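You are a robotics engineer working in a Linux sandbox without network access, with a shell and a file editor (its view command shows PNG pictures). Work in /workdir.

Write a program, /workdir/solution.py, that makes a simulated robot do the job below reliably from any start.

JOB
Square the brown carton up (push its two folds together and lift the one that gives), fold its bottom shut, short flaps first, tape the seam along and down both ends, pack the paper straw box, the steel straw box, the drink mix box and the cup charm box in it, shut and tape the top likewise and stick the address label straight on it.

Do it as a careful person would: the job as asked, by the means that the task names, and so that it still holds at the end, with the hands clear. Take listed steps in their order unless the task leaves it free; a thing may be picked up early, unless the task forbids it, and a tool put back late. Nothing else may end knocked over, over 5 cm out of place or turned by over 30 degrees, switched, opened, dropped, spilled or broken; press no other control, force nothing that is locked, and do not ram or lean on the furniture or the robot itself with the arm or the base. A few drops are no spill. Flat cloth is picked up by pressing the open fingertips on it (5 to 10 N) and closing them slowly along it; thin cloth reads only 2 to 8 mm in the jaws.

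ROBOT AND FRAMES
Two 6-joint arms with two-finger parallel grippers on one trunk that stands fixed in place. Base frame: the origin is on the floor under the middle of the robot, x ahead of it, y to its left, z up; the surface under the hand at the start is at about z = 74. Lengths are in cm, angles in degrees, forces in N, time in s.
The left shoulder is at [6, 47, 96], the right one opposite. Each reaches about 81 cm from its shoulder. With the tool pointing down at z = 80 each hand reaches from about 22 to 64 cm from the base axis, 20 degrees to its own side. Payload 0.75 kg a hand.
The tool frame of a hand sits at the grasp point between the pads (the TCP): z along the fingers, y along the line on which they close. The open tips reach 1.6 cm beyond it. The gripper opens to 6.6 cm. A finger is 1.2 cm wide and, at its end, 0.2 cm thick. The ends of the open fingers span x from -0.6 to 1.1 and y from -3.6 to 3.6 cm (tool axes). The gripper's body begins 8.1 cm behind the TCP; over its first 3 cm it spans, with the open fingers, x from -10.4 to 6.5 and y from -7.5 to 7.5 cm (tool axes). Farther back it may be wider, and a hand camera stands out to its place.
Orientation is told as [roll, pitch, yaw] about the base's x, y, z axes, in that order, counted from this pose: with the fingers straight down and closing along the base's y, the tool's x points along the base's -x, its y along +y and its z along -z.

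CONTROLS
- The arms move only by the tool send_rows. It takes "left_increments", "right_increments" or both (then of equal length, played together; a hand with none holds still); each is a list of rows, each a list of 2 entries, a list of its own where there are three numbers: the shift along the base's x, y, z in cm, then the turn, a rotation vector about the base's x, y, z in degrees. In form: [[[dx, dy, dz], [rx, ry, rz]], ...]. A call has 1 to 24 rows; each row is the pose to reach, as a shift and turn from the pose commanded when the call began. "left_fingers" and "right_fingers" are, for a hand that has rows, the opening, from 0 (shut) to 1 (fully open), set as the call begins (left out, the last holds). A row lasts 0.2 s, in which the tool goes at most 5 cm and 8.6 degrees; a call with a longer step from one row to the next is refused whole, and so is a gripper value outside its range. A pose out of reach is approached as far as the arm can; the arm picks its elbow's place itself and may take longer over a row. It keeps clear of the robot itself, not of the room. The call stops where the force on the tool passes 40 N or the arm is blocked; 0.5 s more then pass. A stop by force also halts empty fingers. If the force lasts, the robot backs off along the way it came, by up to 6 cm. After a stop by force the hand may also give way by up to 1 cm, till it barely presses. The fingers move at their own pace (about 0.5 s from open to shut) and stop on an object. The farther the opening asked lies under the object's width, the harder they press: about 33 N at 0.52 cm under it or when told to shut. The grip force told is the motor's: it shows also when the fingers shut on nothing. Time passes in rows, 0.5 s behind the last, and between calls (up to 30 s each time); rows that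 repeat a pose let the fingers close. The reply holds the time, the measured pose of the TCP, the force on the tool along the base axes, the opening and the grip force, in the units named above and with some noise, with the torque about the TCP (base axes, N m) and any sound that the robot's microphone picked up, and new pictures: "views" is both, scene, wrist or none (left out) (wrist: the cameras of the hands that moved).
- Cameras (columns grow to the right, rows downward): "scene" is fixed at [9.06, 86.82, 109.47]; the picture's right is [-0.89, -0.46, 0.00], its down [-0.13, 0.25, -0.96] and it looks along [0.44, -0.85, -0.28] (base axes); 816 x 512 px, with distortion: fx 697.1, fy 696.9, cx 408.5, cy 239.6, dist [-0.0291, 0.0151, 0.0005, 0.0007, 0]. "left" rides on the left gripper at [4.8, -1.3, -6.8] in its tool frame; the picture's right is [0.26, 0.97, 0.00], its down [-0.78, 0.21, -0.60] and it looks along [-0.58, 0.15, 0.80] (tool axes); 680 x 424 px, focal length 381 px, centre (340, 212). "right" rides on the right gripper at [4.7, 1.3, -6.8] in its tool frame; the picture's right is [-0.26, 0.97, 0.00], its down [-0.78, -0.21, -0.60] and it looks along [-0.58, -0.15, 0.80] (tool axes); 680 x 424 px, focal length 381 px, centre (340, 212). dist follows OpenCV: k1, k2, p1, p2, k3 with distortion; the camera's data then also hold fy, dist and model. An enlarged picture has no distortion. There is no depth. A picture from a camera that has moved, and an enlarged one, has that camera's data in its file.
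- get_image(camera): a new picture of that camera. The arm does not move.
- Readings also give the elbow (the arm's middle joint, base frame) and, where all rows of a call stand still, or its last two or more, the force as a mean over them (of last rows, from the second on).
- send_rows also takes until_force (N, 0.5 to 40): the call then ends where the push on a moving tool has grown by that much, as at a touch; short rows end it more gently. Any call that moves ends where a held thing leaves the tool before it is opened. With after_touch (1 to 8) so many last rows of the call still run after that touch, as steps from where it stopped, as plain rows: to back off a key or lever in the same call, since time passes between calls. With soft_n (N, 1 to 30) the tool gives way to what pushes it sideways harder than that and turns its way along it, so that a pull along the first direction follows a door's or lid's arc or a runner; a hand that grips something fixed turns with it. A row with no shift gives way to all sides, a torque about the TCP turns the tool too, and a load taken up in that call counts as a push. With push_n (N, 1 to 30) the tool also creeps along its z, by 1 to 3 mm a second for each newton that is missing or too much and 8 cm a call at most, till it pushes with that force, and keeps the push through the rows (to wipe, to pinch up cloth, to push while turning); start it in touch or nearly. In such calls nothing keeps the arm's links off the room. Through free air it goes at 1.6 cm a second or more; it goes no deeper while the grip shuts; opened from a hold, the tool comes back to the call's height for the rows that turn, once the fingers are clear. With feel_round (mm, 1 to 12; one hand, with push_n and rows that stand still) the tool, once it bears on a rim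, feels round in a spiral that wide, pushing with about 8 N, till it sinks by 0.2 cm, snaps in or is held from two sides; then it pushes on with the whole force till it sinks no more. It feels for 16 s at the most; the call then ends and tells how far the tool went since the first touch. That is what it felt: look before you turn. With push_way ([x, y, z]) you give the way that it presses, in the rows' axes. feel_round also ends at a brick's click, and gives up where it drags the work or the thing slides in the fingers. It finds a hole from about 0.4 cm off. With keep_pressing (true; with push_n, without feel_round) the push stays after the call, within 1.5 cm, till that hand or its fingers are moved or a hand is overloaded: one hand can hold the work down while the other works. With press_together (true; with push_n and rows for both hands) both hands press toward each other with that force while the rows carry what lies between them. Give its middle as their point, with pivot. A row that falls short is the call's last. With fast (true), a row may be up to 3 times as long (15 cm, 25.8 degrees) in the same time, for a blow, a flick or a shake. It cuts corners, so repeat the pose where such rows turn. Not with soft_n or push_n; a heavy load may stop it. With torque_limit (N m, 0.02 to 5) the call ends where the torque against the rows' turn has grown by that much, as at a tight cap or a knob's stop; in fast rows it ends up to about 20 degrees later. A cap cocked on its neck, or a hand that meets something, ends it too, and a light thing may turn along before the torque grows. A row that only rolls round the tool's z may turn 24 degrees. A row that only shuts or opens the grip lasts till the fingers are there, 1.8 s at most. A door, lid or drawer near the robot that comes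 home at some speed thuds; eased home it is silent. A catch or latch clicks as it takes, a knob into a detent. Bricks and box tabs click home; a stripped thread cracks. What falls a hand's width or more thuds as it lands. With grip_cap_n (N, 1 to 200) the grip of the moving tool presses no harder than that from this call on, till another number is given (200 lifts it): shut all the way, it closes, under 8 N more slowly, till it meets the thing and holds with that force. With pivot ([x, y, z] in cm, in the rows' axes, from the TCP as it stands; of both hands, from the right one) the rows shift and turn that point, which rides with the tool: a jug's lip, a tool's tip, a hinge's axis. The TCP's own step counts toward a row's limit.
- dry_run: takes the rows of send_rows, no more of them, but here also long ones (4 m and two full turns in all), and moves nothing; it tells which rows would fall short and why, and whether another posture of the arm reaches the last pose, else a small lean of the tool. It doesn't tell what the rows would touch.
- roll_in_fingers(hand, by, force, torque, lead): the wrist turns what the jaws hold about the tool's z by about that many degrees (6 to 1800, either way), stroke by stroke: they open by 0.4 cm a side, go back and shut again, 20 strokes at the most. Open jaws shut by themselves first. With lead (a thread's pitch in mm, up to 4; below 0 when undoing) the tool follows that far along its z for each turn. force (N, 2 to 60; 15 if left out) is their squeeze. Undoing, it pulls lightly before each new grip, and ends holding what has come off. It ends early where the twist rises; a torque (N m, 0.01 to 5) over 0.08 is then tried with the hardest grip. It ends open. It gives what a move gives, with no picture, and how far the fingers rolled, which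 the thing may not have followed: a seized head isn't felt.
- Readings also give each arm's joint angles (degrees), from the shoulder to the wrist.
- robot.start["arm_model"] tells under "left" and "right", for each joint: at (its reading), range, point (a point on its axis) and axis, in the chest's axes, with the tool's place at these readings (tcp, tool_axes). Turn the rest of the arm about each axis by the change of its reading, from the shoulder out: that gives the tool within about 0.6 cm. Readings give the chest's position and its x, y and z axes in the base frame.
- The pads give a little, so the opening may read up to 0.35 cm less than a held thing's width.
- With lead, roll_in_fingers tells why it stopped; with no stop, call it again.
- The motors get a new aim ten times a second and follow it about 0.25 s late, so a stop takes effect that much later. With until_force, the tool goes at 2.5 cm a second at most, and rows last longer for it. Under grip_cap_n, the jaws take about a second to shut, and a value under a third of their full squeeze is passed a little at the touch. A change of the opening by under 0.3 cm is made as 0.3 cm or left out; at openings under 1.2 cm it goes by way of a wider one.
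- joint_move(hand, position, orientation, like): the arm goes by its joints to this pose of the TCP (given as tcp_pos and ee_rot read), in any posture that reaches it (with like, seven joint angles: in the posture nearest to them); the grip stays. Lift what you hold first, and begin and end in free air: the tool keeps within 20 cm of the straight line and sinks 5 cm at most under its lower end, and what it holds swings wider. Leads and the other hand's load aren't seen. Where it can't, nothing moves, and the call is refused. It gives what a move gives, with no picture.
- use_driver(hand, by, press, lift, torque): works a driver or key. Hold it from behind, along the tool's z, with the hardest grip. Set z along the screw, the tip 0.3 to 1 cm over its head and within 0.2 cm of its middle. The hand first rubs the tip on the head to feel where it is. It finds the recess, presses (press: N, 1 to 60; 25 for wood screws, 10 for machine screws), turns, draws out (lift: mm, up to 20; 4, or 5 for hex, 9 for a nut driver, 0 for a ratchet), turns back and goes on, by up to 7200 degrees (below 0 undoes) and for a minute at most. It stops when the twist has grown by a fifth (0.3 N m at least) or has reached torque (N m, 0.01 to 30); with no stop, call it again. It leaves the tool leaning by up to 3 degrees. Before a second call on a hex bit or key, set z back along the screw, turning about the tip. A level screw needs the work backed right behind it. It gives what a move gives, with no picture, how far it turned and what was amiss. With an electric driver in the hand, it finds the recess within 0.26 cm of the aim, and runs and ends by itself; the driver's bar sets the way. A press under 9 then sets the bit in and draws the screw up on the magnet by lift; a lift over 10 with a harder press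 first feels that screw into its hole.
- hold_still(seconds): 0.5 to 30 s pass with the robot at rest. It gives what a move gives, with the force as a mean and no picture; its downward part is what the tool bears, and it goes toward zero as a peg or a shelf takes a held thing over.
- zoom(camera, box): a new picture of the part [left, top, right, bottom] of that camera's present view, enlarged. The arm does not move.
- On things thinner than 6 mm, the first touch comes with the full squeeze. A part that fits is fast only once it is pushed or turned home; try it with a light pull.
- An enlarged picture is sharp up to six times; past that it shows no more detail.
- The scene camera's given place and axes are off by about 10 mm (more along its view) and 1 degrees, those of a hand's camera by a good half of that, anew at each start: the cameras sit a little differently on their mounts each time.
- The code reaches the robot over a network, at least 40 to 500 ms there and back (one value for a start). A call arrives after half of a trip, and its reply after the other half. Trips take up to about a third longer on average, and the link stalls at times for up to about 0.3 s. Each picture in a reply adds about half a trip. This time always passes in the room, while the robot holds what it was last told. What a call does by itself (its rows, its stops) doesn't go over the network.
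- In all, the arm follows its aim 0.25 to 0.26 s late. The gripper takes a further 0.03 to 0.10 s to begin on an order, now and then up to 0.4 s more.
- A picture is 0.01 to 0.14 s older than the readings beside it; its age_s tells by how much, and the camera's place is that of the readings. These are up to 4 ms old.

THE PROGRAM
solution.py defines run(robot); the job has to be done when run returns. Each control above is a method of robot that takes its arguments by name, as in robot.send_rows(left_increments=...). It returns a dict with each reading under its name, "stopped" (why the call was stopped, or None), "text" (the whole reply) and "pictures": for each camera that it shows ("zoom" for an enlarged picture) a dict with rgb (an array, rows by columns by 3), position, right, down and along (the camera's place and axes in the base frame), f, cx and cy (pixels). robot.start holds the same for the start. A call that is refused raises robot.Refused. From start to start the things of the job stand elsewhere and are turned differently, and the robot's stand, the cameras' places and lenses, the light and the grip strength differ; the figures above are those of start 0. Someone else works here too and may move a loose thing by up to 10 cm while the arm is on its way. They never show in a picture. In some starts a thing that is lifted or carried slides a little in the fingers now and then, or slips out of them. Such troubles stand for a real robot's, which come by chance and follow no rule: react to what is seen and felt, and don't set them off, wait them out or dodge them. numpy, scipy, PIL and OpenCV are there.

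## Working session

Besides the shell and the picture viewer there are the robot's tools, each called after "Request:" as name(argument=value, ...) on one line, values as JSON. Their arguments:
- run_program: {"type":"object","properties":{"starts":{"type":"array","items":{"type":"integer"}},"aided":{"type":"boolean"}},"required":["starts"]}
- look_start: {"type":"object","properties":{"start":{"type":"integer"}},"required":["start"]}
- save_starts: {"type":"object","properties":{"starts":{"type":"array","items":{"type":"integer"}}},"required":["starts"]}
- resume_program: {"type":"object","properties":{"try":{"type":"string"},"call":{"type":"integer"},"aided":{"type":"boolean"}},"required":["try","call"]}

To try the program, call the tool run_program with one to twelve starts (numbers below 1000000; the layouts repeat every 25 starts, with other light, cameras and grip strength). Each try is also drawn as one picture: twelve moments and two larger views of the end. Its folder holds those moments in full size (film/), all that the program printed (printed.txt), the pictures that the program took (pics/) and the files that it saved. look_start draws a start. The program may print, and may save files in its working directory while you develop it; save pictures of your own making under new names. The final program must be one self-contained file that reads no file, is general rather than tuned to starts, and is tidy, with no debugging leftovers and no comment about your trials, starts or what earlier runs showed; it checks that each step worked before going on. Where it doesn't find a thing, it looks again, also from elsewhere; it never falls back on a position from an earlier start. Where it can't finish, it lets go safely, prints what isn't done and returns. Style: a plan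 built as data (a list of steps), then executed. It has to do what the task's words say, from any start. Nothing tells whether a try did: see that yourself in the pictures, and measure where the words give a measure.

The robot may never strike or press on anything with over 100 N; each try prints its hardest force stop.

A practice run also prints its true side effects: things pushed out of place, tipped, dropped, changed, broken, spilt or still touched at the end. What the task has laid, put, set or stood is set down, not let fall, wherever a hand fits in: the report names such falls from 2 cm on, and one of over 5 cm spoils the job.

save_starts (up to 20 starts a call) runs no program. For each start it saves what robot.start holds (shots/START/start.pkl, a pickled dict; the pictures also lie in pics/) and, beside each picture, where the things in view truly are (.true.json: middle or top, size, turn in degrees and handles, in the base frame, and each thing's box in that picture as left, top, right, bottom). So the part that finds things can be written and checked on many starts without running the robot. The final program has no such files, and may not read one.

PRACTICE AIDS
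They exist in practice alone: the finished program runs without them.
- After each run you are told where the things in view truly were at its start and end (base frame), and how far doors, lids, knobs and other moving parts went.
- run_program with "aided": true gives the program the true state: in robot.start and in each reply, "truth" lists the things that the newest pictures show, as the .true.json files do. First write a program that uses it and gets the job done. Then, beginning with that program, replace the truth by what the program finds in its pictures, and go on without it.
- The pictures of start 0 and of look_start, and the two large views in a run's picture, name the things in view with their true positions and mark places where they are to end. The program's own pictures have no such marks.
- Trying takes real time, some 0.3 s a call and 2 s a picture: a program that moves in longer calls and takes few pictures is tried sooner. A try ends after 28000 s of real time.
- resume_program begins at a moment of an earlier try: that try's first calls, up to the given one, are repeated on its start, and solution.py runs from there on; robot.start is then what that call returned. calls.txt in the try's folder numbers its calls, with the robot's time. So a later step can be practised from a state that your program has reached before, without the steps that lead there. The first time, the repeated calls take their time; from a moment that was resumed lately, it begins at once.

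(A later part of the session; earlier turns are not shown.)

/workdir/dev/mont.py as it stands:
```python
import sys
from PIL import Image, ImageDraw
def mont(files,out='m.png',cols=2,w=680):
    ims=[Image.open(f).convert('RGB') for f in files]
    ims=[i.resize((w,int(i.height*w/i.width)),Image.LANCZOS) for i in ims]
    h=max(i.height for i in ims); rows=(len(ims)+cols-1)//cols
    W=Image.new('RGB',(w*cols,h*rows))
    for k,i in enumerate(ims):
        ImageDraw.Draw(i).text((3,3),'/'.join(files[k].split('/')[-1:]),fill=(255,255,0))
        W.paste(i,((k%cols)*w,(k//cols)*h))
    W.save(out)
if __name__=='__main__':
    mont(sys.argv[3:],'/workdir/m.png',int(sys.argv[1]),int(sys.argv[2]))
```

```bash
cd /workdir; cat dev/p0_math.py dev/p1_rig.py dev/p2_things.py
```

```text
import cv2
import numpy as np
from scipy import ndimage, optimize
from scipy.spatial.transform import Rotation

# ---------------------------------------------------------------- geometry

X, Y, Z = np.eye(3)
TABLE = 74.0
TOOL_DOWN = np.diag([-1.0, 1.0, -1.0])
HANDS = ("left", "right")


def vec(*values):
    return np.array(values, float)


def unit(v):
    return np.asarray(v, float) / np.linalg.norm(v)


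def turn(axis, degrees=1.0):
    """Rotation matrix of the rotation vector axis * degrees."""
    return Rotation.from_rotvec(np.asarray(axis, float) * degrees, degrees=True).as_matrix()


def turn_vector(rot):
    return Rotation.from_matrix(rot).as_rotvec(degrees=True)


def sind(degrees):
    return np.sin(np.radians(degrees))


def cosd(degrees):
    return np.cos(np.radians(degrees))


def atand(y, x):
    return np.degrees(np.arctan2(y, x))


def wrap(degrees, period=360.0):
    return (degrees + period / 2) % period - period / 2


def aim(along, camera_side):
    """Tool axes with the fingers along `along` and the hand camera toward `camera_side`."""
    z = unit(along)
    x = unit(camera_side - z * (camera_side @ z))
    return np.column_stack([x, np.cross(z, x), z])


class Pose:
    """A rigid frame; `@` chains frames or carries points into the parent frame."""

    def __init__(self, p=(0, 0, 0), r=np.eye(3)):
        self.p, self.r = np.array(p, float), np.array(r, float)

    def __matmul__(self, other):
        if isinstance(other, Pose):
            return Pose(self.p + self.r @ other.p, self.r @ other.r)
        return np.asarray(other, float) @ self.r.T + self.p

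    def __add__(self, shift):
        return Pose(self.p + shift, self.r)

    def __sub__(self, shift):
        return Pose(self.p - shift, self.r)

    def inv(self):
        return Pose(-self.r.T @ self.p, self.r.T)

    def turned(self, rot, about):
        return Pose(about + rot @ (self.p - about), rot @ self.r)

    def toward(self, other, share):
        return Pose(self.p + share * (other.p - self.p), turn(turn_vector(other.r @ self.r.T), share) @ self.r)

    def gap(self, other):
        """Distance and angle to another pose."""
        return np.linalg.norm(other.p - self.p), np.linalg.norm(turn_vector(other.r @ self.r.T))

    @property
    def yaw(self):
        return atand(self.r[1, 0], self.r[0, 0])


def level(p, yaw):
    return Pose(p, turn(Z, yaw))


# ---------------------------------------------------------------- the arms' kinematics

SHOULDER = {"left": vec(6, 47, 96), "right": vec(6, -47, 96)}
MIRROR = {"left": vec(-1, 1, 1, -1, 1, -1), "right": np.ones(6)}
UPPER_ARM, FOREARM, HAND_LENGTH = vec(5.955, 0, 30), 30.0, 19.97
WRIST_ZERO = np.array([[0.0, 0, 1], [0, 1, 0], [-1, 0, 0]])
EASY_POSTURE = vec(30, 20, 90, 0, 70, 0)
JOINT_LOW, JOINT_HIGH = vec(-175, -104, 16, -175, -105, -175), vec(175, 70, 178, 175, 126, 175)


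def forward(hand, joints):
    q = joints * MIRROR[hand]
    upper = turn(Z, q[0]) @ turn(Y, q[1])
    fore = upper @ turn(Y, q[2] - 90)
    tool = fore @ turn(X, q[3]) @ turn(Y, q[4]) @ turn(X, q[5]) @ WRIST_ZERO
    return Pose(SHOULDER[hand] + upper @ UPPER_ARM + FOREARM * fore[:, 0] + HAND_LENGTH * tool[:, 2], tool)


def postures(hand, pose):
    """The two sets of joint angles, wrist bent either way, that bring the tool to a pose or nearest to it."""
    wrist = pose.p - HAND_LENGTH * pose.r[:, 2] - SHOULDER[hand]
    upper, span = np.linalg.norm(UPPER_ARM), np.linalg.norm(wrist)
    offset = atand(UPPER_ARM[0], UPPER_ARM[2])
    bend = np.degrees(np.arccos(np.clip((span**2 - upper**2 - FOREARM**2) / (2 * upper * FOREARM), -1, 1)))
    pitch = atand(np.hypot(wrist[0], wrist[1]), wrist[2]) - atand(FOREARM * sind(bend), upper + FOREARM * cosd(bend))
    arm = [atand(wrist[1], wrist[0]), pitch - offset, bend + offset]
    m = (turn(Z, arm[0]) @ turn(Y, arm[1] + arm[2] - 90)).T @ pose.r @ WRIST_ZERO.T
    roll, nod, spin = atand(m[1, 0], -m[2, 0]), atand(np.hypot(m[1, 0], m[2, 0]), m[0, 0]), atand(m[0, 1], m[0, 2])
    return [MIRROR[hand] * vec(*arm, *wrap(w)) for w in (vec(roll, nod, spin), vec(roll + 180, -nod, spin + 180))]


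def inverse(hand, pose, near):
    """The joint angles for a tool pose that are reached from `near` without flipping the wrist."""
    return near + min((wrap(q - near) for q in postures(hand, pose)), key=lambda change: np.abs(change).sum())


def joint_margin(joints):
    """Degrees left to the nearest joint's end."""
    return min((joints - JOINT_LOW).min(), (JOINT_HIGH - joints).min())


def best_posture(hand, poses, near=EASY_POSTURE):
    """The joint angles at the first pose from which the arm follows the others best, and its least margin."""
    rated = []
    for first in postures(hand, poses[0]):
        joints, margin = first, 25.0
        for pose in poses:
            joints = inverse(hand, pose, joints)
            margin = min(margin, joint_margin(joints))
        rated.append((margin - 0.02 * np.abs(first - near).sum(), margin, first))
    _, margin, first = max(rated, key=lambda entry: entry[0])
    return first, margin


# ---------------------------------------------------------------- moving the arms

JOINT_FRICTION = vec(0.23, 0.68, 0.46, 0.18, 0.14, 0.39)  # degrees by which each joint trails its aim
JOINT_SAG = np.array([[0, 0.026, 0.024, 0, 0, 0],  # degrees per cm of lever: of the wrist,
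                      [0, 0, 0.01, 0.014, 0.02, 0],  # of the hand's length
                      [0, 0, 0, 0, 0.28, 0.35]])  # and of the tool's x axis
JOINT_GIVE = vec(0.21, 0.21, 0.21, 1.0, 1.0, 1.0)  # degrees per N m
FULL_GAP = 6.6
TIP = 1.6  # the fingertips reach this far beyond the TCP


class Trouble(Exception):
    """A step has not worked."""


def sag(hand, joints):
    """The angles by which the aims have to lead for the arm to bear its own weight."""
    def heights(q):
        pose = forward(hand, q)
        return vec(pose.p[2] - HAND_LENGTH * pose.r[2, 2], HAND_LENGTH * pose.r[2, 2], pose.r[2, 0])

    levers = (np.array([heights(joints + step) for step in np.eye(6)]) - heights(joints)) / np.radians(1)
    return (JOINT_SAG * levers.T).sum(axis=0)


def give(hand, joints, point, force):
    """The angles by which the joints yield to a force on a point of the tool."""
    def place(q):
        return forward(hand, q) @ point

    levers = (np.array([place(joints + step) for step in np.eye(6)]) - place(joints)) / np.radians(1) / 100
    return JOINT_GIVE * (levers @ force)


def at_tip(point, axes):
    """The tool pose that has its fingertips at `point`."""
    return Pose(point - TIP * axes[:, 2], axes)


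class Push(Pose):
    """A tool pose in which a point of the tool presses with a force."""

    def __init__(self, pose, force, point=TIP * Z):
        super().__init__(pose.p, pose.r)
        self.force, self.point = np.array(force, float), point


def between(a, b, share):
    """The goal part way from one goal to another."""
    pushes = [goal for goal in (a, b) if isinstance(goal, Push)]
    if not pushes:
        return a.toward(b, share)
    first, last = (getattr(goal, "force", np.zeros(3)) for goal in (a, b))
    return Push(a.toward(b, share), first + share * (last - first), pushes[-1].point)


class Arm:
    """Where one hand is meant to be, and the command that brings the soft joints there."""

    load = None

    def __init__(self, name, pose):
        self.name = name
        self.pose = self.goal = pose
        self.joints = inverse(name, pose, EASY_POSTURE)
        self.lag = np.zeros(6)
        self.shift, self.twist = np.zeros(3), np.zeros(3)
        self.load = None  # the point of the tool at which a held thing weighs, and its weight
        self.sent = Pose(forward(name, self.joints + sag(name, self.joints)).p, TOOL_DOWN)
        self.gap, self.force, self.torque = FULL_GAP, np.zeros(3), np.zeros(3)

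    def command_for(self, goal):
        joints = inverse(self.name, goal, self.joints)
        self.lag = np.clip(self.lag + 3 * wrap(joints - self.joints), -JOINT_FRICTION, JOINT_FRICTION)
        self.joints, self.goal = joints, goal
        offset = self.lag + sag(self.name, joints)
        if self.load:
            offset -= give(self.name, joints, self.load[0], -Z * self.load[1])
        if isinstance(goal, Push):
            offset += give(self.name, joints, goal.point, goal.force)
        offset[2] = max(offset[2], 16 - joints[2])
        command = forward(self.name, joints + offset)
        return Pose(command.p + self.shift, turn(self.twist) @ command.r)

    def accept_stop(self):
        """After a stop the robot's command is the pose at which it stands."""
        self.sent = self.pose
        self.joints = self.read_joints
        self.goal, self.lag = self.pose, np.zeros(6)


class Rig:
    """The robot: moves by poses, and takes pictures."""

    def __init__(self, robot):
        self.robot = robot
        self.arms = {h: Arm(h, self.read_pose(robot.start, h)) for h in HANDS}
        self.left, self.right = self.arms["left"], self.arms["right"]
        self.note(robot.start)

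    @staticmethod
    def read_pose(reply, hand):
        rot = Rotation.from_euler("xyz", reply[hand + "_ee_rot"], degrees=True).as_matrix()
        return Pose(reply[hand + "_tcp_pos"], rot @ TOOL_DOWN)

    def note(self, reply):
        self.reply = reply
        for hand, arm in self.arms.items():
            if hand + "_tcp_pos" in reply:
                arm.pose = self.read_pose(reply, hand)
                arm.read_joints = np.delete(reply[hand + "_joint angles"], 2)
                arm.joints = inverse(hand, arm.goal, arm.read_joints)
                arm.gap = reply[hand + "_finger_gap"]
                arm.force = vec(*reply.get(hand + "_mean force", reply[hand + "_contact_force"]))
                arm.torque = vec(*reply[hand + "_torque"])
        return reply

    def play(self, paths, gaps=None, **options):
        """Send lists of goal poses, one for each row. Returns why the call was stopped, or None."""
        commands = {}
        for hand, path in paths.items():
            commands[hand] = [self.arms[hand].command_for(goal) for goal in path]
        commands = self.within_row_limits(commands)
        fingers = {h + "_fingers": float(np.clip(g / FULL_GAP, 0, 1)) for h, g in (gaps or {}).items()}
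        for first in range(0, len(commands[hand]), 24):
            rows = {}
            for hand, poses in commands.items():
                arm, part = self.arms[hand], poses[first:first + 24]
                rows[hand + "_increments"] = [
                    [(c.p - arm.sent.p).tolist(), turn_vector(c.r @ arm.sent.r.T).tolist()] for c in part]
                arm.sent = part[-1]
            reply = self.note(self.robot.send_rows(**rows, **fingers, **options))
            if reply["stopped"]:
                for hand in commands:
                    self.arms[hand].accept_stop()
                return reply["stopped"]
        return None

    def within_row_limits(self, commands):
        """Split rows that are too long, and rows of a call that would turn by nearly half a turn."""
        out = {h: [self.arms[h].sent] for h in commands}
        for row in zip(*commands.values()):
            last = {h: out[h][-1] for h in commands}
            parts = 1 + int(max(np.max(last[h].gap(c) / vec(4.8, 7.4)) for h, c in zip(commands, row)))
            for hand, pose in zip(commands, row):
                out[hand] += [last[hand].toward(pose, (k + 1) / parts) for k in range(parts)]
        return {h: poses[1:] for h, poses in out.items()}

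    def move(self, left=None, right=None, step=4.0, spin=7.0, rest=0, gaps=None, **options):
        """Go straight to a pose, or through a list of them; `step` cm and `spin` degrees a row at most."""
        ways = {h: w if isinstance(w, list) else [w] for h, w in zip(HANDS, (left, right)) if w is not None}
        for hand in gaps or {}:
            ways.setdefault(hand, [self.arms[hand].goal])
        paths = {h: [self.arms[h].goal] for h in ways}
        for leg in range(max(map(len, ways.values()))):
            ends = {h: (paths[h][-1], w[min(leg, len(w) - 1)]) for h, w in ways.items()}
            rows = 1 + int(max(np.max(a.gap(b) / vec(step, spin)) for a, b in ends.values()) - 1e-6)
            rise = max(np.linalg.norm(getattr(b, "force", 0) - getattr(a, "force", 0)) for a, b in ends.values())
            rows = max(rows, int(rise / 4))
            for hand, (a, b) in ends.items():
                paths[hand] += [between(a, b, (k + 1) / rows) for k in range(rows)]
        return self.play({h: p[1:] + p[-1:] * rest for h, p in paths.items()}, gaps, **options)

    def swing(self, left=None, right=None, pace=6.0, gaps=None):
        """Go joint by joint to a pose, or to the first of a list in a posture that suits the rest of it."""
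        ways = {}
        for hand, goal in zip(HANDS, (left, right)):
            if goal is not None:
                arm = self.arms[hand]
                joints = best_posture(hand, goal if isinstance(goal, list) else [goal], arm.joints)[0]
                if joints[4] * arm.joints[4] < 150:
                    self.flip_wrist(arm, joints)
                ways[hand] = (arm.joints, joints)
        rows = 1 + int(max(np.abs(b - a).max() for a, b in ways.values()) / pace)
        paths = {h: [forward(h, a + (b - a) * (k + 1) / rows) for k in range(rows)] for h, (a, b) in ways.items()}
        return self.move(**paths, gaps=gaps)

    def flip_wrist(self, arm, joints):
        """Rows cannot be trusted to lead through the straight wrist, so the arm goes by its joints."""
        arm.joints, arm.lag, arm.shift, arm.twist = joints, np.zeros(6), np.zeros(3), np.zeros(3)
        arm.sent = arm.command_for(forward(arm.name, joints))
        angles = Rotation.from_matrix(arm.sent.r @ TOOL_DOWN).as_euler("xyz", degrees=True)
        reply = self.note(self.robot.joint_move(hand=arm.name, position=arm.sent.p.tolist(), orientation=angles.tolist(),
                                                like=np.insert(joints, 2, 0).tolist()))
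        if reply["stopped"]:
            arm.accept_stop()
            raise Trouble(f"the {arm.name} arm was stopped on its way")

    def settle(self, *hands, within=0.2, tries=2):
        """In free air: trim the commands until the hands stand where they are meant to."""
        for _ in range(tries):
            off = [self.arms[h] for h in hands if np.any(self.arms[h].pose.gap(self.arms[h].goal) > vec(within, 0.8))]
            if not off:
                break
            for arm in off:
                arm.shift = np.clip(arm.shift + 0.8 * (arm.goal.p - arm.pose.p), -3, 3)
                arm.twist = np.clip(arm.twist + 0.8 * turn_vector(arm.goal.r @ arm.pose.r.T), -8, 8)
                arm.joints = inverse(arm.name, arm.pose, arm.joints)
            self.move(**{arm.name: arm.goal for arm in off}, rest=1)

    def grip(self, rows=4, **gaps):
        options = {k: gaps.pop(k) for k in list(gaps) if k not in HANDS}
        return self.move(gaps=gaps, rest=rows - 1, **options)


# ---------------------------------------------------------------- the carton

LENGTH, WIDTH, HEIGHT, FLAP, BOARD = 21.0, 14.0, 9.6, 7.0, 0.36
WALLS = ("front", "left", "back", "right")
LONG, SHORT = ("front", "back"), ("left", "right")
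ENDS = {"bottom": -1, "top": 1}


class Carton:
    """The carton's own frame: x toward its left wall, y toward its back wall, z from its bottom to its top.

    `opening` is the angle between the front and the end walls (0 flat, 90 square); flaps count from
    0 (in line with the wall) to 90 (shut).
    """

    def __init__(self, pose, opening=90.0, flaps=None):
        self.pose, self.opening = pose, opening
        self.flaps = dict(flaps or {(wall, end): 0.0 for wall in WALLS for end in ENDS})

    def wall(self, name):
        """A frame in the middle of the wall's board: x along the wall, y inward, z toward the top."""
        across = vec(-cosd(self.opening), sind(self.opening), 0)
        middle, along = {"front": (-WIDTH / 2 * across, X), "left": (LENGTH / 2 * X, across),
                         "back": (WIDTH / 2 * across, -X), "right": (-LENGTH / 2 * X, -across)}[name]
        inward = np.cross(Z, along)
        return self.pose @ Pose(middle - inward * BOARD / 2, np.column_stack([along, inward, Z]))

    def flap(self, wall, end, angle=None):
        """A frame in the middle of the flap's crease: x along it, y to the inner face, z to the free edge."""
        sign = ENDS[end]
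        crease = Pose(Z * sign * (HEIGHT / 2 - (BOARD if wall in SHORT else 0)), np.diag([sign, 1, sign]))
        return self.wall(wall) @ crease @ Pose(r=turn(X, -(self.flaps[wall, end] if angle is None else angle)))

    def moved(self, pose):
        return Carton(pose, self.opening, self.flaps)
```

```bash
cd /workdir; cat dev/devlib.py; cat dev/b.sh dev/zm.sh; cat dev/clash.py
```

```text
import pickle, base64, sys
np.set_printoptions(precision=2, suppress=True, linewidth=200)
def rpy(r, p, y): return Rotation.from_euler('xyz', [r, p, y], degrees=True).as_matrix() @ TOOL_DOWN
def T(o): return {t['name'].replace('brown carton ',''):t for t in o.get('truth',[])}
def cst(o):
    t=T(o); s=' '.join(f"{''.join(w[0] for w in k.split())}={v['now']:.0f}" for k,v in sorted(t.items()) if 'now' in v)
    c=t.get('brown carton'); return s+(f" C={c['centre']} yaw={c['yaw']} tilt={c['tilt']}" if c else '')
def gst(o):
    t=T(o); return ' '.join(f"{k}: {v['centre']} yaw={v['yaw']} tilt={v['tilt']} {v.get('handles','')}" for k,v in t.items() if 'tape' in k or 'address' in k)
def dproj(pic,P):
    d=np.array(P,float)-pic['position']; z=d@pic['along']
    return np.array([pic['cx']+pic['f']*(d@pic['right'])/z, pic['cy']+pic['f']*(d@pic['down'])/z])
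def zoom_at(b,P,size,cam='scene'):
    p=b.scene0 if cam=='scene' else b.reply['pictures'][cam]; u,v=dproj(p,P); H,W=(512,816) if cam=='scene' else (424,680)
    r=min(size/2*p['f']/((np.array(P)-p['position'])@p['along']),W/2-1); rh=r*H/W
    u=np.clip(u,r,W-r); v=np.clip(v,rh,H-rh)
    return b.robot.zoom(camera=cam,box=[int(u-r),int(v-rh),int(u+r),int(v+rh)])
def st(b,tag='',hands=HANDS):
    s=f"{tag} #{b.robot.n}"
    for h in hands:
        a=b.arms[h]; s+=f" | {h[0]} p={a.pose.p.round(1)} e={(a.pose.p-a.goal.p).round(1)} er={np.round(turn_vector(a.pose.r@a.goal.r.T),0)} F={a.force.round(0)} g={a.gap}"
    print(s)
class Tap:
    def __init__(s,robot,n=0): s.r=robot; s.n=n; s.start=robot.start; s.Refused=robot.Refused
    def __getattr__(s,name):
        f=getattr(s.r,name)
        def call(**kw):
            s.n+=1; o=f(**kw)
            for l in o['text'].split('\n'):
                if name in('send_rows','hold_still','joint_move') and not l.startswith(('time','left_','right_','chest','stops so')) and 'joints allow' not in l: print(f'   >> #{s.n}',l[:260])
            return o
        return call
def ck(b,name):
    r=b.robot; rep=b.reply; b.robot=None; b.reply=None
    pickle.dump((r.n,b.__dict__ if False else None,_enc(b)),open(f'ck_{name}.pkl','wb')); b.robot=r; b.reply=rep; print(f'[ck {name} #{r.n}]')
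def _enc(b):
    import io
    class P(pickle.Pickler):
        def persistent_id(s,o):
            if isinstance(o,type) and globals().get(o.__name__) is o and o.__module__==__name__: return o.__name__
    f=io.BytesIO(); P(f).dump(b); return f.getvalue()
def _dec(s):
    import io
    class U(pickle.Unpickler):
        def persistent_load(s,n): return globals()[n]
    return U(io.BytesIO(s)).load()
RESUME=None
def begin(robot,cls=None):
    if RESUME is None:
        b=(cls or Rig)(Tap(robot)); b.scene0={k:v for k,v in robot.start['pictures']['scene'].items() if k!='rgb'}; b.t0=T(robot.start); return b
    n,_,s=pickle.loads(base64.b64decode(RESUME)); b=_dec(s); b.robot=Tap(robot,n); b.note(robot.start); return b
def gun_true(o,near,ty=None):
    t=T(o).get('red tape gun')
    if t is None: return None
    c=np.array(t['centre']); h=np.array(t['handles'][0])
    def f(w):
        R=turn(w)@near.r; tl=np.degrees(np.arccos(np.clip(R[2,2],-1,1)))
        return np.r_[(c+R@vec(-9.35,-1.83,0.05)-h)/.05,(tl-t['tilt'])/.4,wrap(atand(R[1,0],R[0,0])-t['yaw'])*np.hypot(R[0,0],R[1,0])/.5*(abs(R[2,0])<.9),w/100,(0 if ty is None else (R[:,2]@ty)/.03)]
    return Pose(c,turn(optimize.least_squares(f,np.zeros(3)+.01).x)@near.r)
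ROLLER_=vec(14.1,-5,0.2)
def gun_at(P,travel,lam):
    t=unit(travel); gx=-Z*cosd(lam)-t*sind(lam); gy=-t*cosd(lam)+Z*sind(lam); R=np.column_stack([gx,gy,np.cross(gx,gy)])
    return Pose(P-R@ROLLER_,R)
def rehold(b,tag=''):
    g=b.right.pose@b.hold.inv(); o=zoom_at(b,g.p,45); e=gun_true(o,g,b.right.pose.r[:,1])
    if e is None: print(tag,'gun unseen'); return
    b.hold=h=e.inv()@b.right.pose
    print(tag,'tcp in gun',h.p,'beta',round(atand(h.r[0,2],-h.r[2,2]),1),'tooly',h.r[:,1],'roller',e@ROLLER_,'gx',e.r[:,0],'F',b.right.force,'g',b.right.gap,cst(o)[-40:])
def carton_true(o,prior):
    t=T(o); fl=dict(prior.flaps); th=prior.opening
    for w in WALLS:
        for e in ENDS:
            if f'{w} {e} flap' in t: fl[w,e]=t[f'{w} {e} flap']['now']
    for w in ('left','right','back'):
        if f'{w} wall' in t: th=t[f'{w} wall']['now'] if w!='back' else 180-t[f'{w} wall']['now']
    def mk(x): return Carton(Pose(prior.pose.p+x[:3],turn(x[3:6])@prior.pose.r),th,fl)
    def f(x):
        c=mk(x); r=[x*1e-3]
        if 'brown carton' in t: r.append(c.wall('front').p-t['brown carton']['centre'])
        for w in WALLS:
            if f'{w} wall' in t: r.append(c.wall(w).p-t[f'{w} wall']['centre'])
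            for e in ENDS:
                d=t.get(f'{w} {e} flap')
                if d: F=c.flap(w,e); r+=[F.p-d['pivot'],F@vec(0,0,3.5)-d['centre']]
        return np.concatenate(r)
    s=optimize.least_squares(f,np.zeros(6)); c=mk(s.x); c.err=np.abs(s.fun).max(); return c
def cs(c):
    return f"p={c.pose.p.round(1)} ex={c.pose.r[:,0].round(2)} ez={c.pose.r[:,2].round(2)} open={c.opening:.0f} bot(f,l,b,r)={[round(c.flaps[w,'bottom']) for w in WALLS]} top={[round(c.flaps[w,'top']) for w in WALLS]} err={getattr(c,'err',0):.1f}"
def see(b,tag='',size=55,prior=None):
    prior=prior or b.carton
    o=zoom_at(b,prior.pose.p,size); b.carton=carton_true(o,prior); print(tag,f'#{b.robot.n}',cs(b.carton)); return b.carton
def lean(toward,a,cam=None):
    return aim(-Z*cosd(a)+toward*sind(a),-toward if cam is None else cam)
def carry(b,goal,roll,gam=34,lift=5,sq=1.0,dz=0):
    c=b.carton; P=c.pose; ex=P.r[:,0]*np.sign(P.r[1,0]); hold={}
    for h,s in (('left',1),('right',-1)):
        off=turn(ex,-roll/2)@Z; n=s*ex
        axes=aim(-n*cosd(gam)-off*sind(gam),off)
        hold[h]=lambda d,n=n,axes=axes: P.inv()@at_tip(P.p+n*(10.86+d)+dz*Z,axes)
    at=lambda Q,d,up=0:{h:Q@hold[h](d)+up*Z for h in HANDS}
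    for h in HANDS: print(h,inverse(h,at(P,0)[h]).round(),inverse(h,at(goal,0)[h]).round())
    b.swing(**at(P,5,12),gaps=dict(left=6,right=6)); b.move(**at(P,2.5),rest=1); b.settle(*HANDS)
    b.move(**at(P,-sq),step=1,rest=2); st(b,'held'); see(b,'held')
    top=max(P.p[2],goal.p[2])+lift
    way=[P+(top-P.p[2])*Z]; end=goal+(top-goal.p[2])*Z
    way+=[way[0].toward(end,k/12) for k in range(1,13)]
    b.move(**{h:[at(Q,-sq)[h] for Q in way] for h in HANDS},step=2,spin=8); st(b,'rolled'); see(b,'rolled',prior=c.moved(end))
    b.move(**at(goal-.3*Z,-sq),step=1,rest=1); st(b,'down'); see(b,'down')
    b.move(**at(goal,3),step=1.5); b.move(**at(goal,6,14)); return see(b,'free')
def sweep(hand,hold,P0,P1,near=None,n=16):
    a=inverse(hand,P0@hold,near); e=inverse(hand,P1@hold,EASY_POSTURE); out=[]; c=hold.inv().p
    for k in range(1,n+1):
        q=a+(e-a)*k/n; want=P0.p+(P1.p-P0.p)*k/n
        q[:3]=optimize.least_squares(lambda x: forward(hand,np.r_[x,q[3:]])@c-want,q[:3]).x
        out.append(forward(hand,q))
    return out
def take_gun(b,gx=-9.5):
    t=dict(centre=[50.9,-44.6,76.9],yaw=-2); G=level(t['centre'],t['yaw'])
    hold=Pose([gx,-1.83,-0.3],aim(-Z,-X))
    g=(G@hold); g=g.turned(turn(Z,3.5),g.p)
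    b.swing(right=g+14*Z); b.move(right=g+5*Z,rest=1,gaps=dict(right=5)); b.settle('right')
    b.move(right=g,step=2,rest=1); b.grip(right=0); st(b,'shut',['right'])
    b.hold=G.inv()@b.right.pose
    nose=G@vec(14.5,-5,-2.9)
    way=[Pose(g.turned(turn(G.r[:,1],a),nose).p,g.r) for a in (15,30,45,55)]
    b.move(right=way,step=1.5,rest=1)
    top=Pose(way[-1].p+12*Z-8*X,g.r)
    b.move(right=top,step=2,rest=3); b.right.load=(vec(0,0,10),4.9); b.hold=Pose([gx,-1.83,0],turn(Y,-70)@aim(-Z,-X)); rehold(b,'up')
    b.move(right=top.turned(turn(Y,-40),top.p),spin=4,rest=3); rehold(b,'pitch')
def ik(h,p): return best_posture(h,p if isinstance(p,list) else [p])
def gsee(b,tag,P,size=30):
    o=zoom_at(b,P,size); g=gun_true(o,b.right.pose@b.hold.inv(),b.right.pose.r[:,1]); b.carton=c=carton_true(o,b.carton)
    a=b.right; r=(a.pose@b.hold.inv())@ROLLER_
    print(tag,f'#{b.robot.n} e={(a.pose.p-a.goal.p).round(1)} F={a.force.round(0)} tq={a.torque} g={a.gap} lam={None if g is None else round(atand(g.r[2,1],-g.r[2,0]))} roller est',(c.pose.inv()@r).round(1),'true',None if g is None else (c.pose.inv()@(g@ROLLER_)).round(1),cs(c)[:28],'f',[round(c.flaps[w,e]) for e in ENDS for w in LONG])
    new=[k for k in T(o) if k not in getattr(b,'names',set())]; b.names=getattr(b,'names',set())|set(T(o))
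    return o
LOG=[]
def logging(b):
    old=Rig.play
    def play(s,*a,**k):
        r=old(s,*a,**k)
        if not r:
            for h,m in s.arms.items(): LOG.append((h,inverse(h,m.sent,m.read_joints),m.read_joints.copy(),m.force.copy(),m.torque.copy()))
            pickle.dump(LOG,open('log.pkl','wb'))
        return r
    Rig.play=play
def rolling(b,G,force):
    """tool goal for actual gun pose G with the roller pressing with force"""
    tool=G@b.hold; gz=G.r[:,2]
    tq=(np.cross(G@ROLLER_-tool.p,-force)+np.cross(G@vec(3.1,0,0)-tool.p,-4.9*Z))@gz/100
    flex=np.sign(tq)*np.interp(abs(tq),[.3,.8,1.5],[0,5.5,6.3])
    return Push(tool.turned(turn(gz,-flex),tool.p),force,b.hold.inv()@ROLLER_)
#!/bin/bash
# usage: b.sh exp.py [try ckname]
cd /workdir
cat $(ls dev/p[0-9]*.py) dev/devlib.py > solution.py
if [ -n "$2" ]; then python3 - <<P >> solution.py
import base64,pickle,sys
d=open('runs/$2/ck_$3.pkl','rb').read(); print('RESUME=%r'%base64.b64encode(d)); print('resume $2 call',pickle.loads(d)[0],file=sys.stderr)
P
fi
cat dev/$1 >> solution.py; python3 -m py_compile solution.py; date
#!/bin/bash
# usage: zm.sh run cols width pattern [tail n]
cd /workdir/runs/$1*/pics; python3 /workdir/dev/mont.py $2 $3 $(ls *.png | grep -v ^000 | grep -E "$4" | tail -${5:-100} | head -${6:-100})
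import glob
for f in sorted(glob.glob('/workdir/dev/p[0-2]*.py'))+['/workdir/dev/devlib.py']: exec(open(f).read())
np.set_printoptions(precision=1, suppress=True, linewidth=200)
_g=np.array([[a,b,c] for a in np.linspace(-1,1,7) for b in np.linspace(-1,1,7) for c in np.linspace(-1,1,7) if sum(abs(v)==1 for v in (a,b,c))>=2])
class Box:
    def __init__(s,name,pose,lo,hi):
        lo,hi=np.array(lo,float),np.array(hi,float); s.name=name; s.P=pose@Pose((lo+hi)/2); s.h=np.abs(hi-lo)/2; s.pts=s.P@(_g*s.h); s.I=s.P.inv()
    def sdf(s,p):
        q=np.abs(s.I@p)-s.h; return np.linalg.norm(np.maximum(q,0),axis=1)+np.minimum(q.max(1),0)
def dist(a,b): return min(a.sdf(b.pts).min(),b.sdf(a.pts).min())
def seg(name,a,b,r):
    z=unit(b-a); R=aim(z,Z if abs(z[2])<.9 else X); return Box(name,Pose(a,R),[-r,-r,0],[r,r,np.linalg.norm(b-a)])
def hand_boxes(h,P,gap=0,arm=True):
    n=h[0]+'.'; B=[]; sy=-1 if h=='left' else 1
    for s in (1,-1):
        for z0,z1,x0,x1,t in ((1.6,.6,-.6,.7,.45),(.6,-.9,-1.4,1.1,.9),(-.9,-2.6,-2.4,1.6,1.5),(-2.6,-8.1,-3.6,2.2,2.3)):
            B.append(Box(n+('tip' if z0>1 else 'finger'),P,[x0,s*gap/2,z1],[x1,s*(gap/2+t),z0]))
    B+=[Box(n+'cam',P,[3.8,sy*1.3-1,-8.2],[6.2,sy*1.3+1,-6.2]),Box(n+'rail',P,[-3,-7.5,-11],[3,7.5,-8.1]),Box(n+'d405',P,[-10.8,-2.2,-14.5],[-6.3,2.2,-10]),
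        Box(n+'palm',P,[-3.6,-3.6,-17],[3.6,3.6,-11])]
    if arm:
        q=ik(h,P)[0]*MIRROR[h]; el=SHOULDER[h]+turn(Z,q[0])@turn(Y,q[1])@UPPER_ARM; w=P@vec(0,0,-19.97)
        B+=[Box(n+'wrist',P,[-4,-4,-24],[4,4,-17]),seg(n+'fore',el,w,3.8),seg(n+'upper',SHOULDER[h],el,4)]
    return B
def gun_boxes(G):
    B=[Box('g.handle',G,[-15.35,-2.93,-1.6],[-3.35,-.73,1.6]),Box('g.roller',G,[13,-6.1,-2.4],[15.2,-3.9,2.8]),Box('g.blade',G,[12.2,-3,-2.4],[12.8,-2.1,2.8])]
    for a in (0,30,60): B.append(Box('g.roll',G@Pose([3.15,.75,0],turn(Z,a)),[-5.3,-1.5,-2.4],[5.3,1.5,2.6])); B.append(Box('g.roll',G@Pose([3.15,.75,0],turn(Z,a+90)),[-5.3,-1.5,-2.4],[5.3,1.5,2.6]))
    return B
def carton_boxes(c):
    B=[]
    for w in WALLS:
        L=(LENGTH if w in LONG else WIDTH)/2
        B.append(Box('c.'+w,c.wall(w),[-L,-.18,-4.8],[L,.18,4.8]))
        for e in ENDS: B.append(Box(f'c.{w}.{e}',c.flap(w,e),[-L,-.18,0],[L,.18,7]))
    return B
TABLEBOX=[Box('table',Pose(),[20,-80,60],[90,80,74])]
def clash(A,B,lim=2.5,skip=()):
    out={}
    for a in A:
        for b in B:
            if np.linalg.norm(a.P.p-b.P.p)-np.linalg.norm(a.h)-np.linalg.norm(b.h)>lim or any(k in a.name or k in b.name for k in skip): continue
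            d=dist(a,b)
            if d<lim: out[a.name,b.name]=min(d,out.get((a.name,b.name),9))
    return ' '.join(f'{a}/{b}:{d:.1f}' for (a,b),d in sorted(out.items(),key=lambda t:t[1])[:5])
def span(h,P): return np.linalg.norm(P@vec(0,0,-19.97)-SHOULDER[h])
```

```bash
cd /workdir; for f in e6 e9 e13 e15; do echo "#### $f"; cat dev/$f.py; done
```

```text
#### e6
def lean(toward,a,cam=None):
    return aim(-Z*cosd(a)+toward*sind(a),-toward if cam is None else cam)
def run(robot):
    b=begin(robot)
    c=b.t0['brown carton']; F=level([*c['centre'][:2],TABLE],c['yaw']+90); v,u,_=F.r.T
    b.carton=carton_true(robot.start,Carton(Pose(F@vec(0,-7,.7),np.column_stack([u,Z,v])),2)); print(cs(b.carton))
    def L(y,z,a): return at_tip(vec(0,y,z),lean(-Y,a))
    def R(y,z,a=22): return at_tip(vec(0,y,z),lean(Y,a))
    def arc(a,r=11.5): return R(-10.5-r*cosd(a),12.5*sind(a)-.3)
    b.swing(left=F@L(13,10,8),right=F@R(-26.5,12),gaps=dict(left=5.3,right=5.3))
    b.move(left=F@L(13,2,8),right=F@R(-26.5,2),rest=1); st(b,'pre'); b.settle(*HANDS); st(b,'settled')
    b.move(left=F@L(13,-.5,8),right=F@R(-26.5,-.3),step=1.5); st(b,'down')
    b.move(left=F@L(8,-.5,8),right=[F@arc(0)],step=1); st(b,'squeeze')
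    b.move(right=[F@arc(a) for a in (10,20,35,45)],step=1.5); st(b,'lift'); see(b,'45')
    G=level([43,-3,TABLE],0)
    b.move(left=G@L(9,.5,42),right=G@arc(50),step=1.5,spin=4); st(b,'shift'); see(b,'shift')
    b.move(right=[G@arc(a) for a in (60,70)],step=1.5,rest=1); st(b,'70'); see(b,'70')
    b.move(left=G@L(13,4,42),right=G@arc(25,16),step=1.5); b.move(left=G@L(13,18,20)); c=see(b,'rest')
    ck(b,'rest')
    W=c.wall('front'); G=level([*W.p[:2],TABLE],W.yaw-90)
    pin=lambda x,z: G@at_tip(vec(x,1,z),lean(unit(vec(1,-.7,0)),45))
    b.move(left=[pin(-14,14),pin(-13,2.5)],gaps=dict(left=3),rest=1); b.settle('left')
    b.move(left=[pin(-9.8,2),pin(-9.8,-.6)],step=1.5,rest=1); st(b,'pin'); see(b,'pin')
    ck(b,'pin')
    def arc2(a): return G@R(-10.5-12*cosd(a)-.9*sind(a),12*sind(a)-.9*cosd(a),35)
    b.move(right=G@R(-26,6,35))
    for top in (90,110,125,140):
        b.move(right=[arc2(a) for a in range(max(30,top-60),top+1,5)],step=1.5,rest=2); st(b,top); see(b,f'at {top}')
        b.move(right=[arc2(a) for a in range(top,top-61,-10)],step=2,rest=2); see(b,'back')
        ck(b,f'o{top}')
#### e9
def run(robot):
    b=begin(robot); c=b.carton
    Fb=c.flap('back','bottom'); ex=c.pose.r[:,0]; out=Fb.r[:,2]
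    goal=Pose([39,-6,TABLE+11.8],np.column_stack([Y,X,-Z]))
    along=-out*cosd(45)-ex*sind(45)
    g=Pose(Fb.p+out*6+ex*1,aim(along,-out)); hold=c.pose.inv()@g
    b.swing(left=g-along*7+8*Z,right=at_tip(vec(38,-28,100),lean(Y,30)),gaps=dict(left=4.5)); b.move(left=g-along*6,rest=1); b.settle('left'); st(b,'pre'); print(b.left.read_joints)
    b.move(left=g,step=2,rest=1,views='wrist'); b.grip(left=0); st(b,'pinch'); see(b,'pinch')
    a=c.pose+8*Z; end=goal+2.5*Z
    way=sweep('left',hold,a,end,b.left.joints)
    for w in way[::3]: print(inverse('left',w).round(),cs(c.moved(w@hold.inv()))[:70])
    b.move(left=[a@hold]+way,step=2,spin=8); st(b,'rolled'); print(b.left.read_joints); see(b,'rolled',prior=c.moved(end))
    b.move(left=(goal-.5*Z)@hold,step=1,rest=1); st(b,'down'); see(b,'down')
    b.grip(left=4); b.move(left=b.left.goal@Pose([0,0,-6])); c=see(b,'free')
    ck(b,'stand')
    def push(h,w,a,r=5):
        F=c.flap(w,'bottom',a); inward=c.wall(w).r[:,1]
        return at_tip(F@vec(0,-.9,r),lean(inward,40))
    b.swing(left=push('left','left',0)+vec(0,4,6),right=push('right','right',0)+vec(0,-4,6),gaps=dict(left=3,right=3))
    b.move(left=push('left','left',-15),right=push('right','right',-15))
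    for lo,top in ((0,90),(30,115),(50,140)):
        b.move(right=[push('right','right',a) for a in range(lo,top+1,5)],step=1.5,rest=2); st(b,top,['right']); see(b,f'at {top}',45)
        b.move(right=[push('right','right',a) for a in range(top,top-71,-10)],step=2,rest=2); see(b,'back',45)
#### e13
def run(robot):
    b=begin(robot); c=b.carton; ey=c.pose.r[:,1]
    def push(w,a,r=5):
        F=c.flap(w,'bottom',a); inward=c.wall(w).r[:,1]
        return at_tip(F@vec(0,-.3,r)+1.3*ey,lean(inward,np.interp(a,[0,90,130],[38,32,22]),-ey))
    both=lambda aa,**k:{h:[push(h,a,**k) for a in aa] for h in HANDS}
    b.move(left=b.left.goal+6*Z)
    b.swing(left=push('left',-30)+vec(0,2,6),right=push('right',-30)+vec(0,-2,6),gaps=dict(left=0,right=0))
    b.move(**both([-20]),rest=1); b.settle(*HANDS)
    for lo,top in ((0,100),(110,130),(140,150)):
        b.move(**both(range(lo,top+1,10)),step=1.5,rest=2); st(b,top); see(b,f'at {top}',45)
    b.note(b.robot.hold_still(seconds=5)); see(b,'held',45)
    b.move(**both(range(150,59,-10)),step=2)
    b.move(left=b.left.goal+vec(0,4,8),right=b.right.goal+vec(0,-4,8)); c=see(b,'rest',45)
    ck(b,'short')
    ex=c.pose.r[:,0]
    def pushl(h,a,r=5):
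        w='front' if h=='left' else 'back'; s=1 if h=='left' else -1
        F=c.flap(w,'bottom',a); inward=c.wall(w).r[:,1]
        tw=unit(-s*ex+inward*(.3 if h=='left' else 0))
        return at_tip(F@vec(0,-.7+.4*sind(a),r),lean(tw,45))
    bl=lambda aa:{h:[pushl(h,a) for a in aa] for h in HANDS}
    for h in HANDS: print(h,[inverse(h,pushl(h,a)).round() for a in (-30,90)])
    b.swing(left=pushl('left',-35)+7*Z,right=pushl('right',-35)+7*Z,gaps=dict(left=0,right=0))
    b.move(**bl([-30]),rest=1); b.settle(*HANDS); st(b,'pre'); see(b,'pre')
    for lo,top in ((-10,30),(40,70),(80,100)):
        b.move(**bl(range(lo,top+1,10)),step=1.5,rest=1); st(b,top); see(b,f'at {top}',45)
    b.note(b.robot.hold_still(seconds=5))
    b.move(**bl(range(100,19,-10)),step=2); b.move(left=b.left.goal+vec(0,8,8),right=b.right.goal+vec(0,-8,8)); see(b,'rest',45)
    ck(b,'long')
#### e15
def run(robot):
    b=begin(robot); c=b.carton; ex,ey,_=c.pose.r.T
    def pinch(h,a,back=0,r=4.6):
        s=1 if h=='left' else -1
        F=c.flap('front' if s>0 else 'back','bottom',a); out=F.r[:,2]
        along=unit(-s*ex-.25*out)
        return Pose(F.p+out*r+s*ex*9.8-along*back,aim(along,-out))
    mid=c.pose@vec(0,2.3,-4.62)
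    wedge=lambda D: at_tip(mid-D*Z,aim(-Z,-ey))
    for h in HANDS: print(ik(h,[pinch(h,a) for a in (0,40,80)]))
    b.swing(left=[pinch('left',0,6),pinch('left',40),pinch('left',80)],right=wedge(-9),gaps=dict(left=3.5,right=6.6)); b.settle(*HANDS)
    b.move(left=pinch('left',0),step=2,rest=1); b.grip(left=0)
    b.move(right=wedge(1.5),step=1.5,rest=1)
    b.move(left=[pinch('left',a) for a in range(5,51,5)],rest=1)
    b.move(right=wedge(-9),step=2)
    b.move(left=[pinch('left',a) for a in range(55,76,5)],rest=1); see(b,'75',45)
    b.swing(right=[pinch('right',0,8)+4*Z,pinch('right',40),pinch('right',80)],gaps=dict(right=3.5)); b.move(right=pinch('right',0,5),rest=1); b.settle('right')
    b.move(right=pinch('right',0),step=2,rest=1); b.grip(right=0); st(b,'pinch')
    b.move(right=[pinch('right',a) for a in range(5,79,5)],rest=12); st(b,'75'); see(b,'75',45)
    b.move(**{h:[pinch(h,a) for a in range(70,44,-5)] for h in HANDS}); b.grip(left=3,right=3)
    b.move(**{h:pinch(h,45,6) for h in HANDS},step=2); b.move(left=b.left.goal+vec(0,5,10),right=b.right.goal+vec(0,-5,10)); c=see(b,'rest',45)
    ck(b,'long')
    take_gun(b)
    ck(b,'gun')
    def holder(head,z,ln=50,y=-5):
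        return at_tip(c.pose@vec(y,0,-4.98-z),lean(-ex*sind(head)+ey*cosd(head),ln))
    b.swing(left=[holder(90,8),holder(35,0)],gaps=dict(left=6.6)); b.settle('left')
    b.move(left=holder(90,-.3),step=1.5,rest=1); st(b,'held',['left']); see(b,'held',45)
    b.move(left=[holder(hd,-.5) for hd in (70,50,35)],rest=1); st(b,'turned',['left']); c=see(b,'turned',45)
    ck(b,'held')
    for lam in (0,10,20): print(ik('right',gun_at(c.pose@vec(10.86+1.25,0,-.5),-ex,lam)@b.hold))
```

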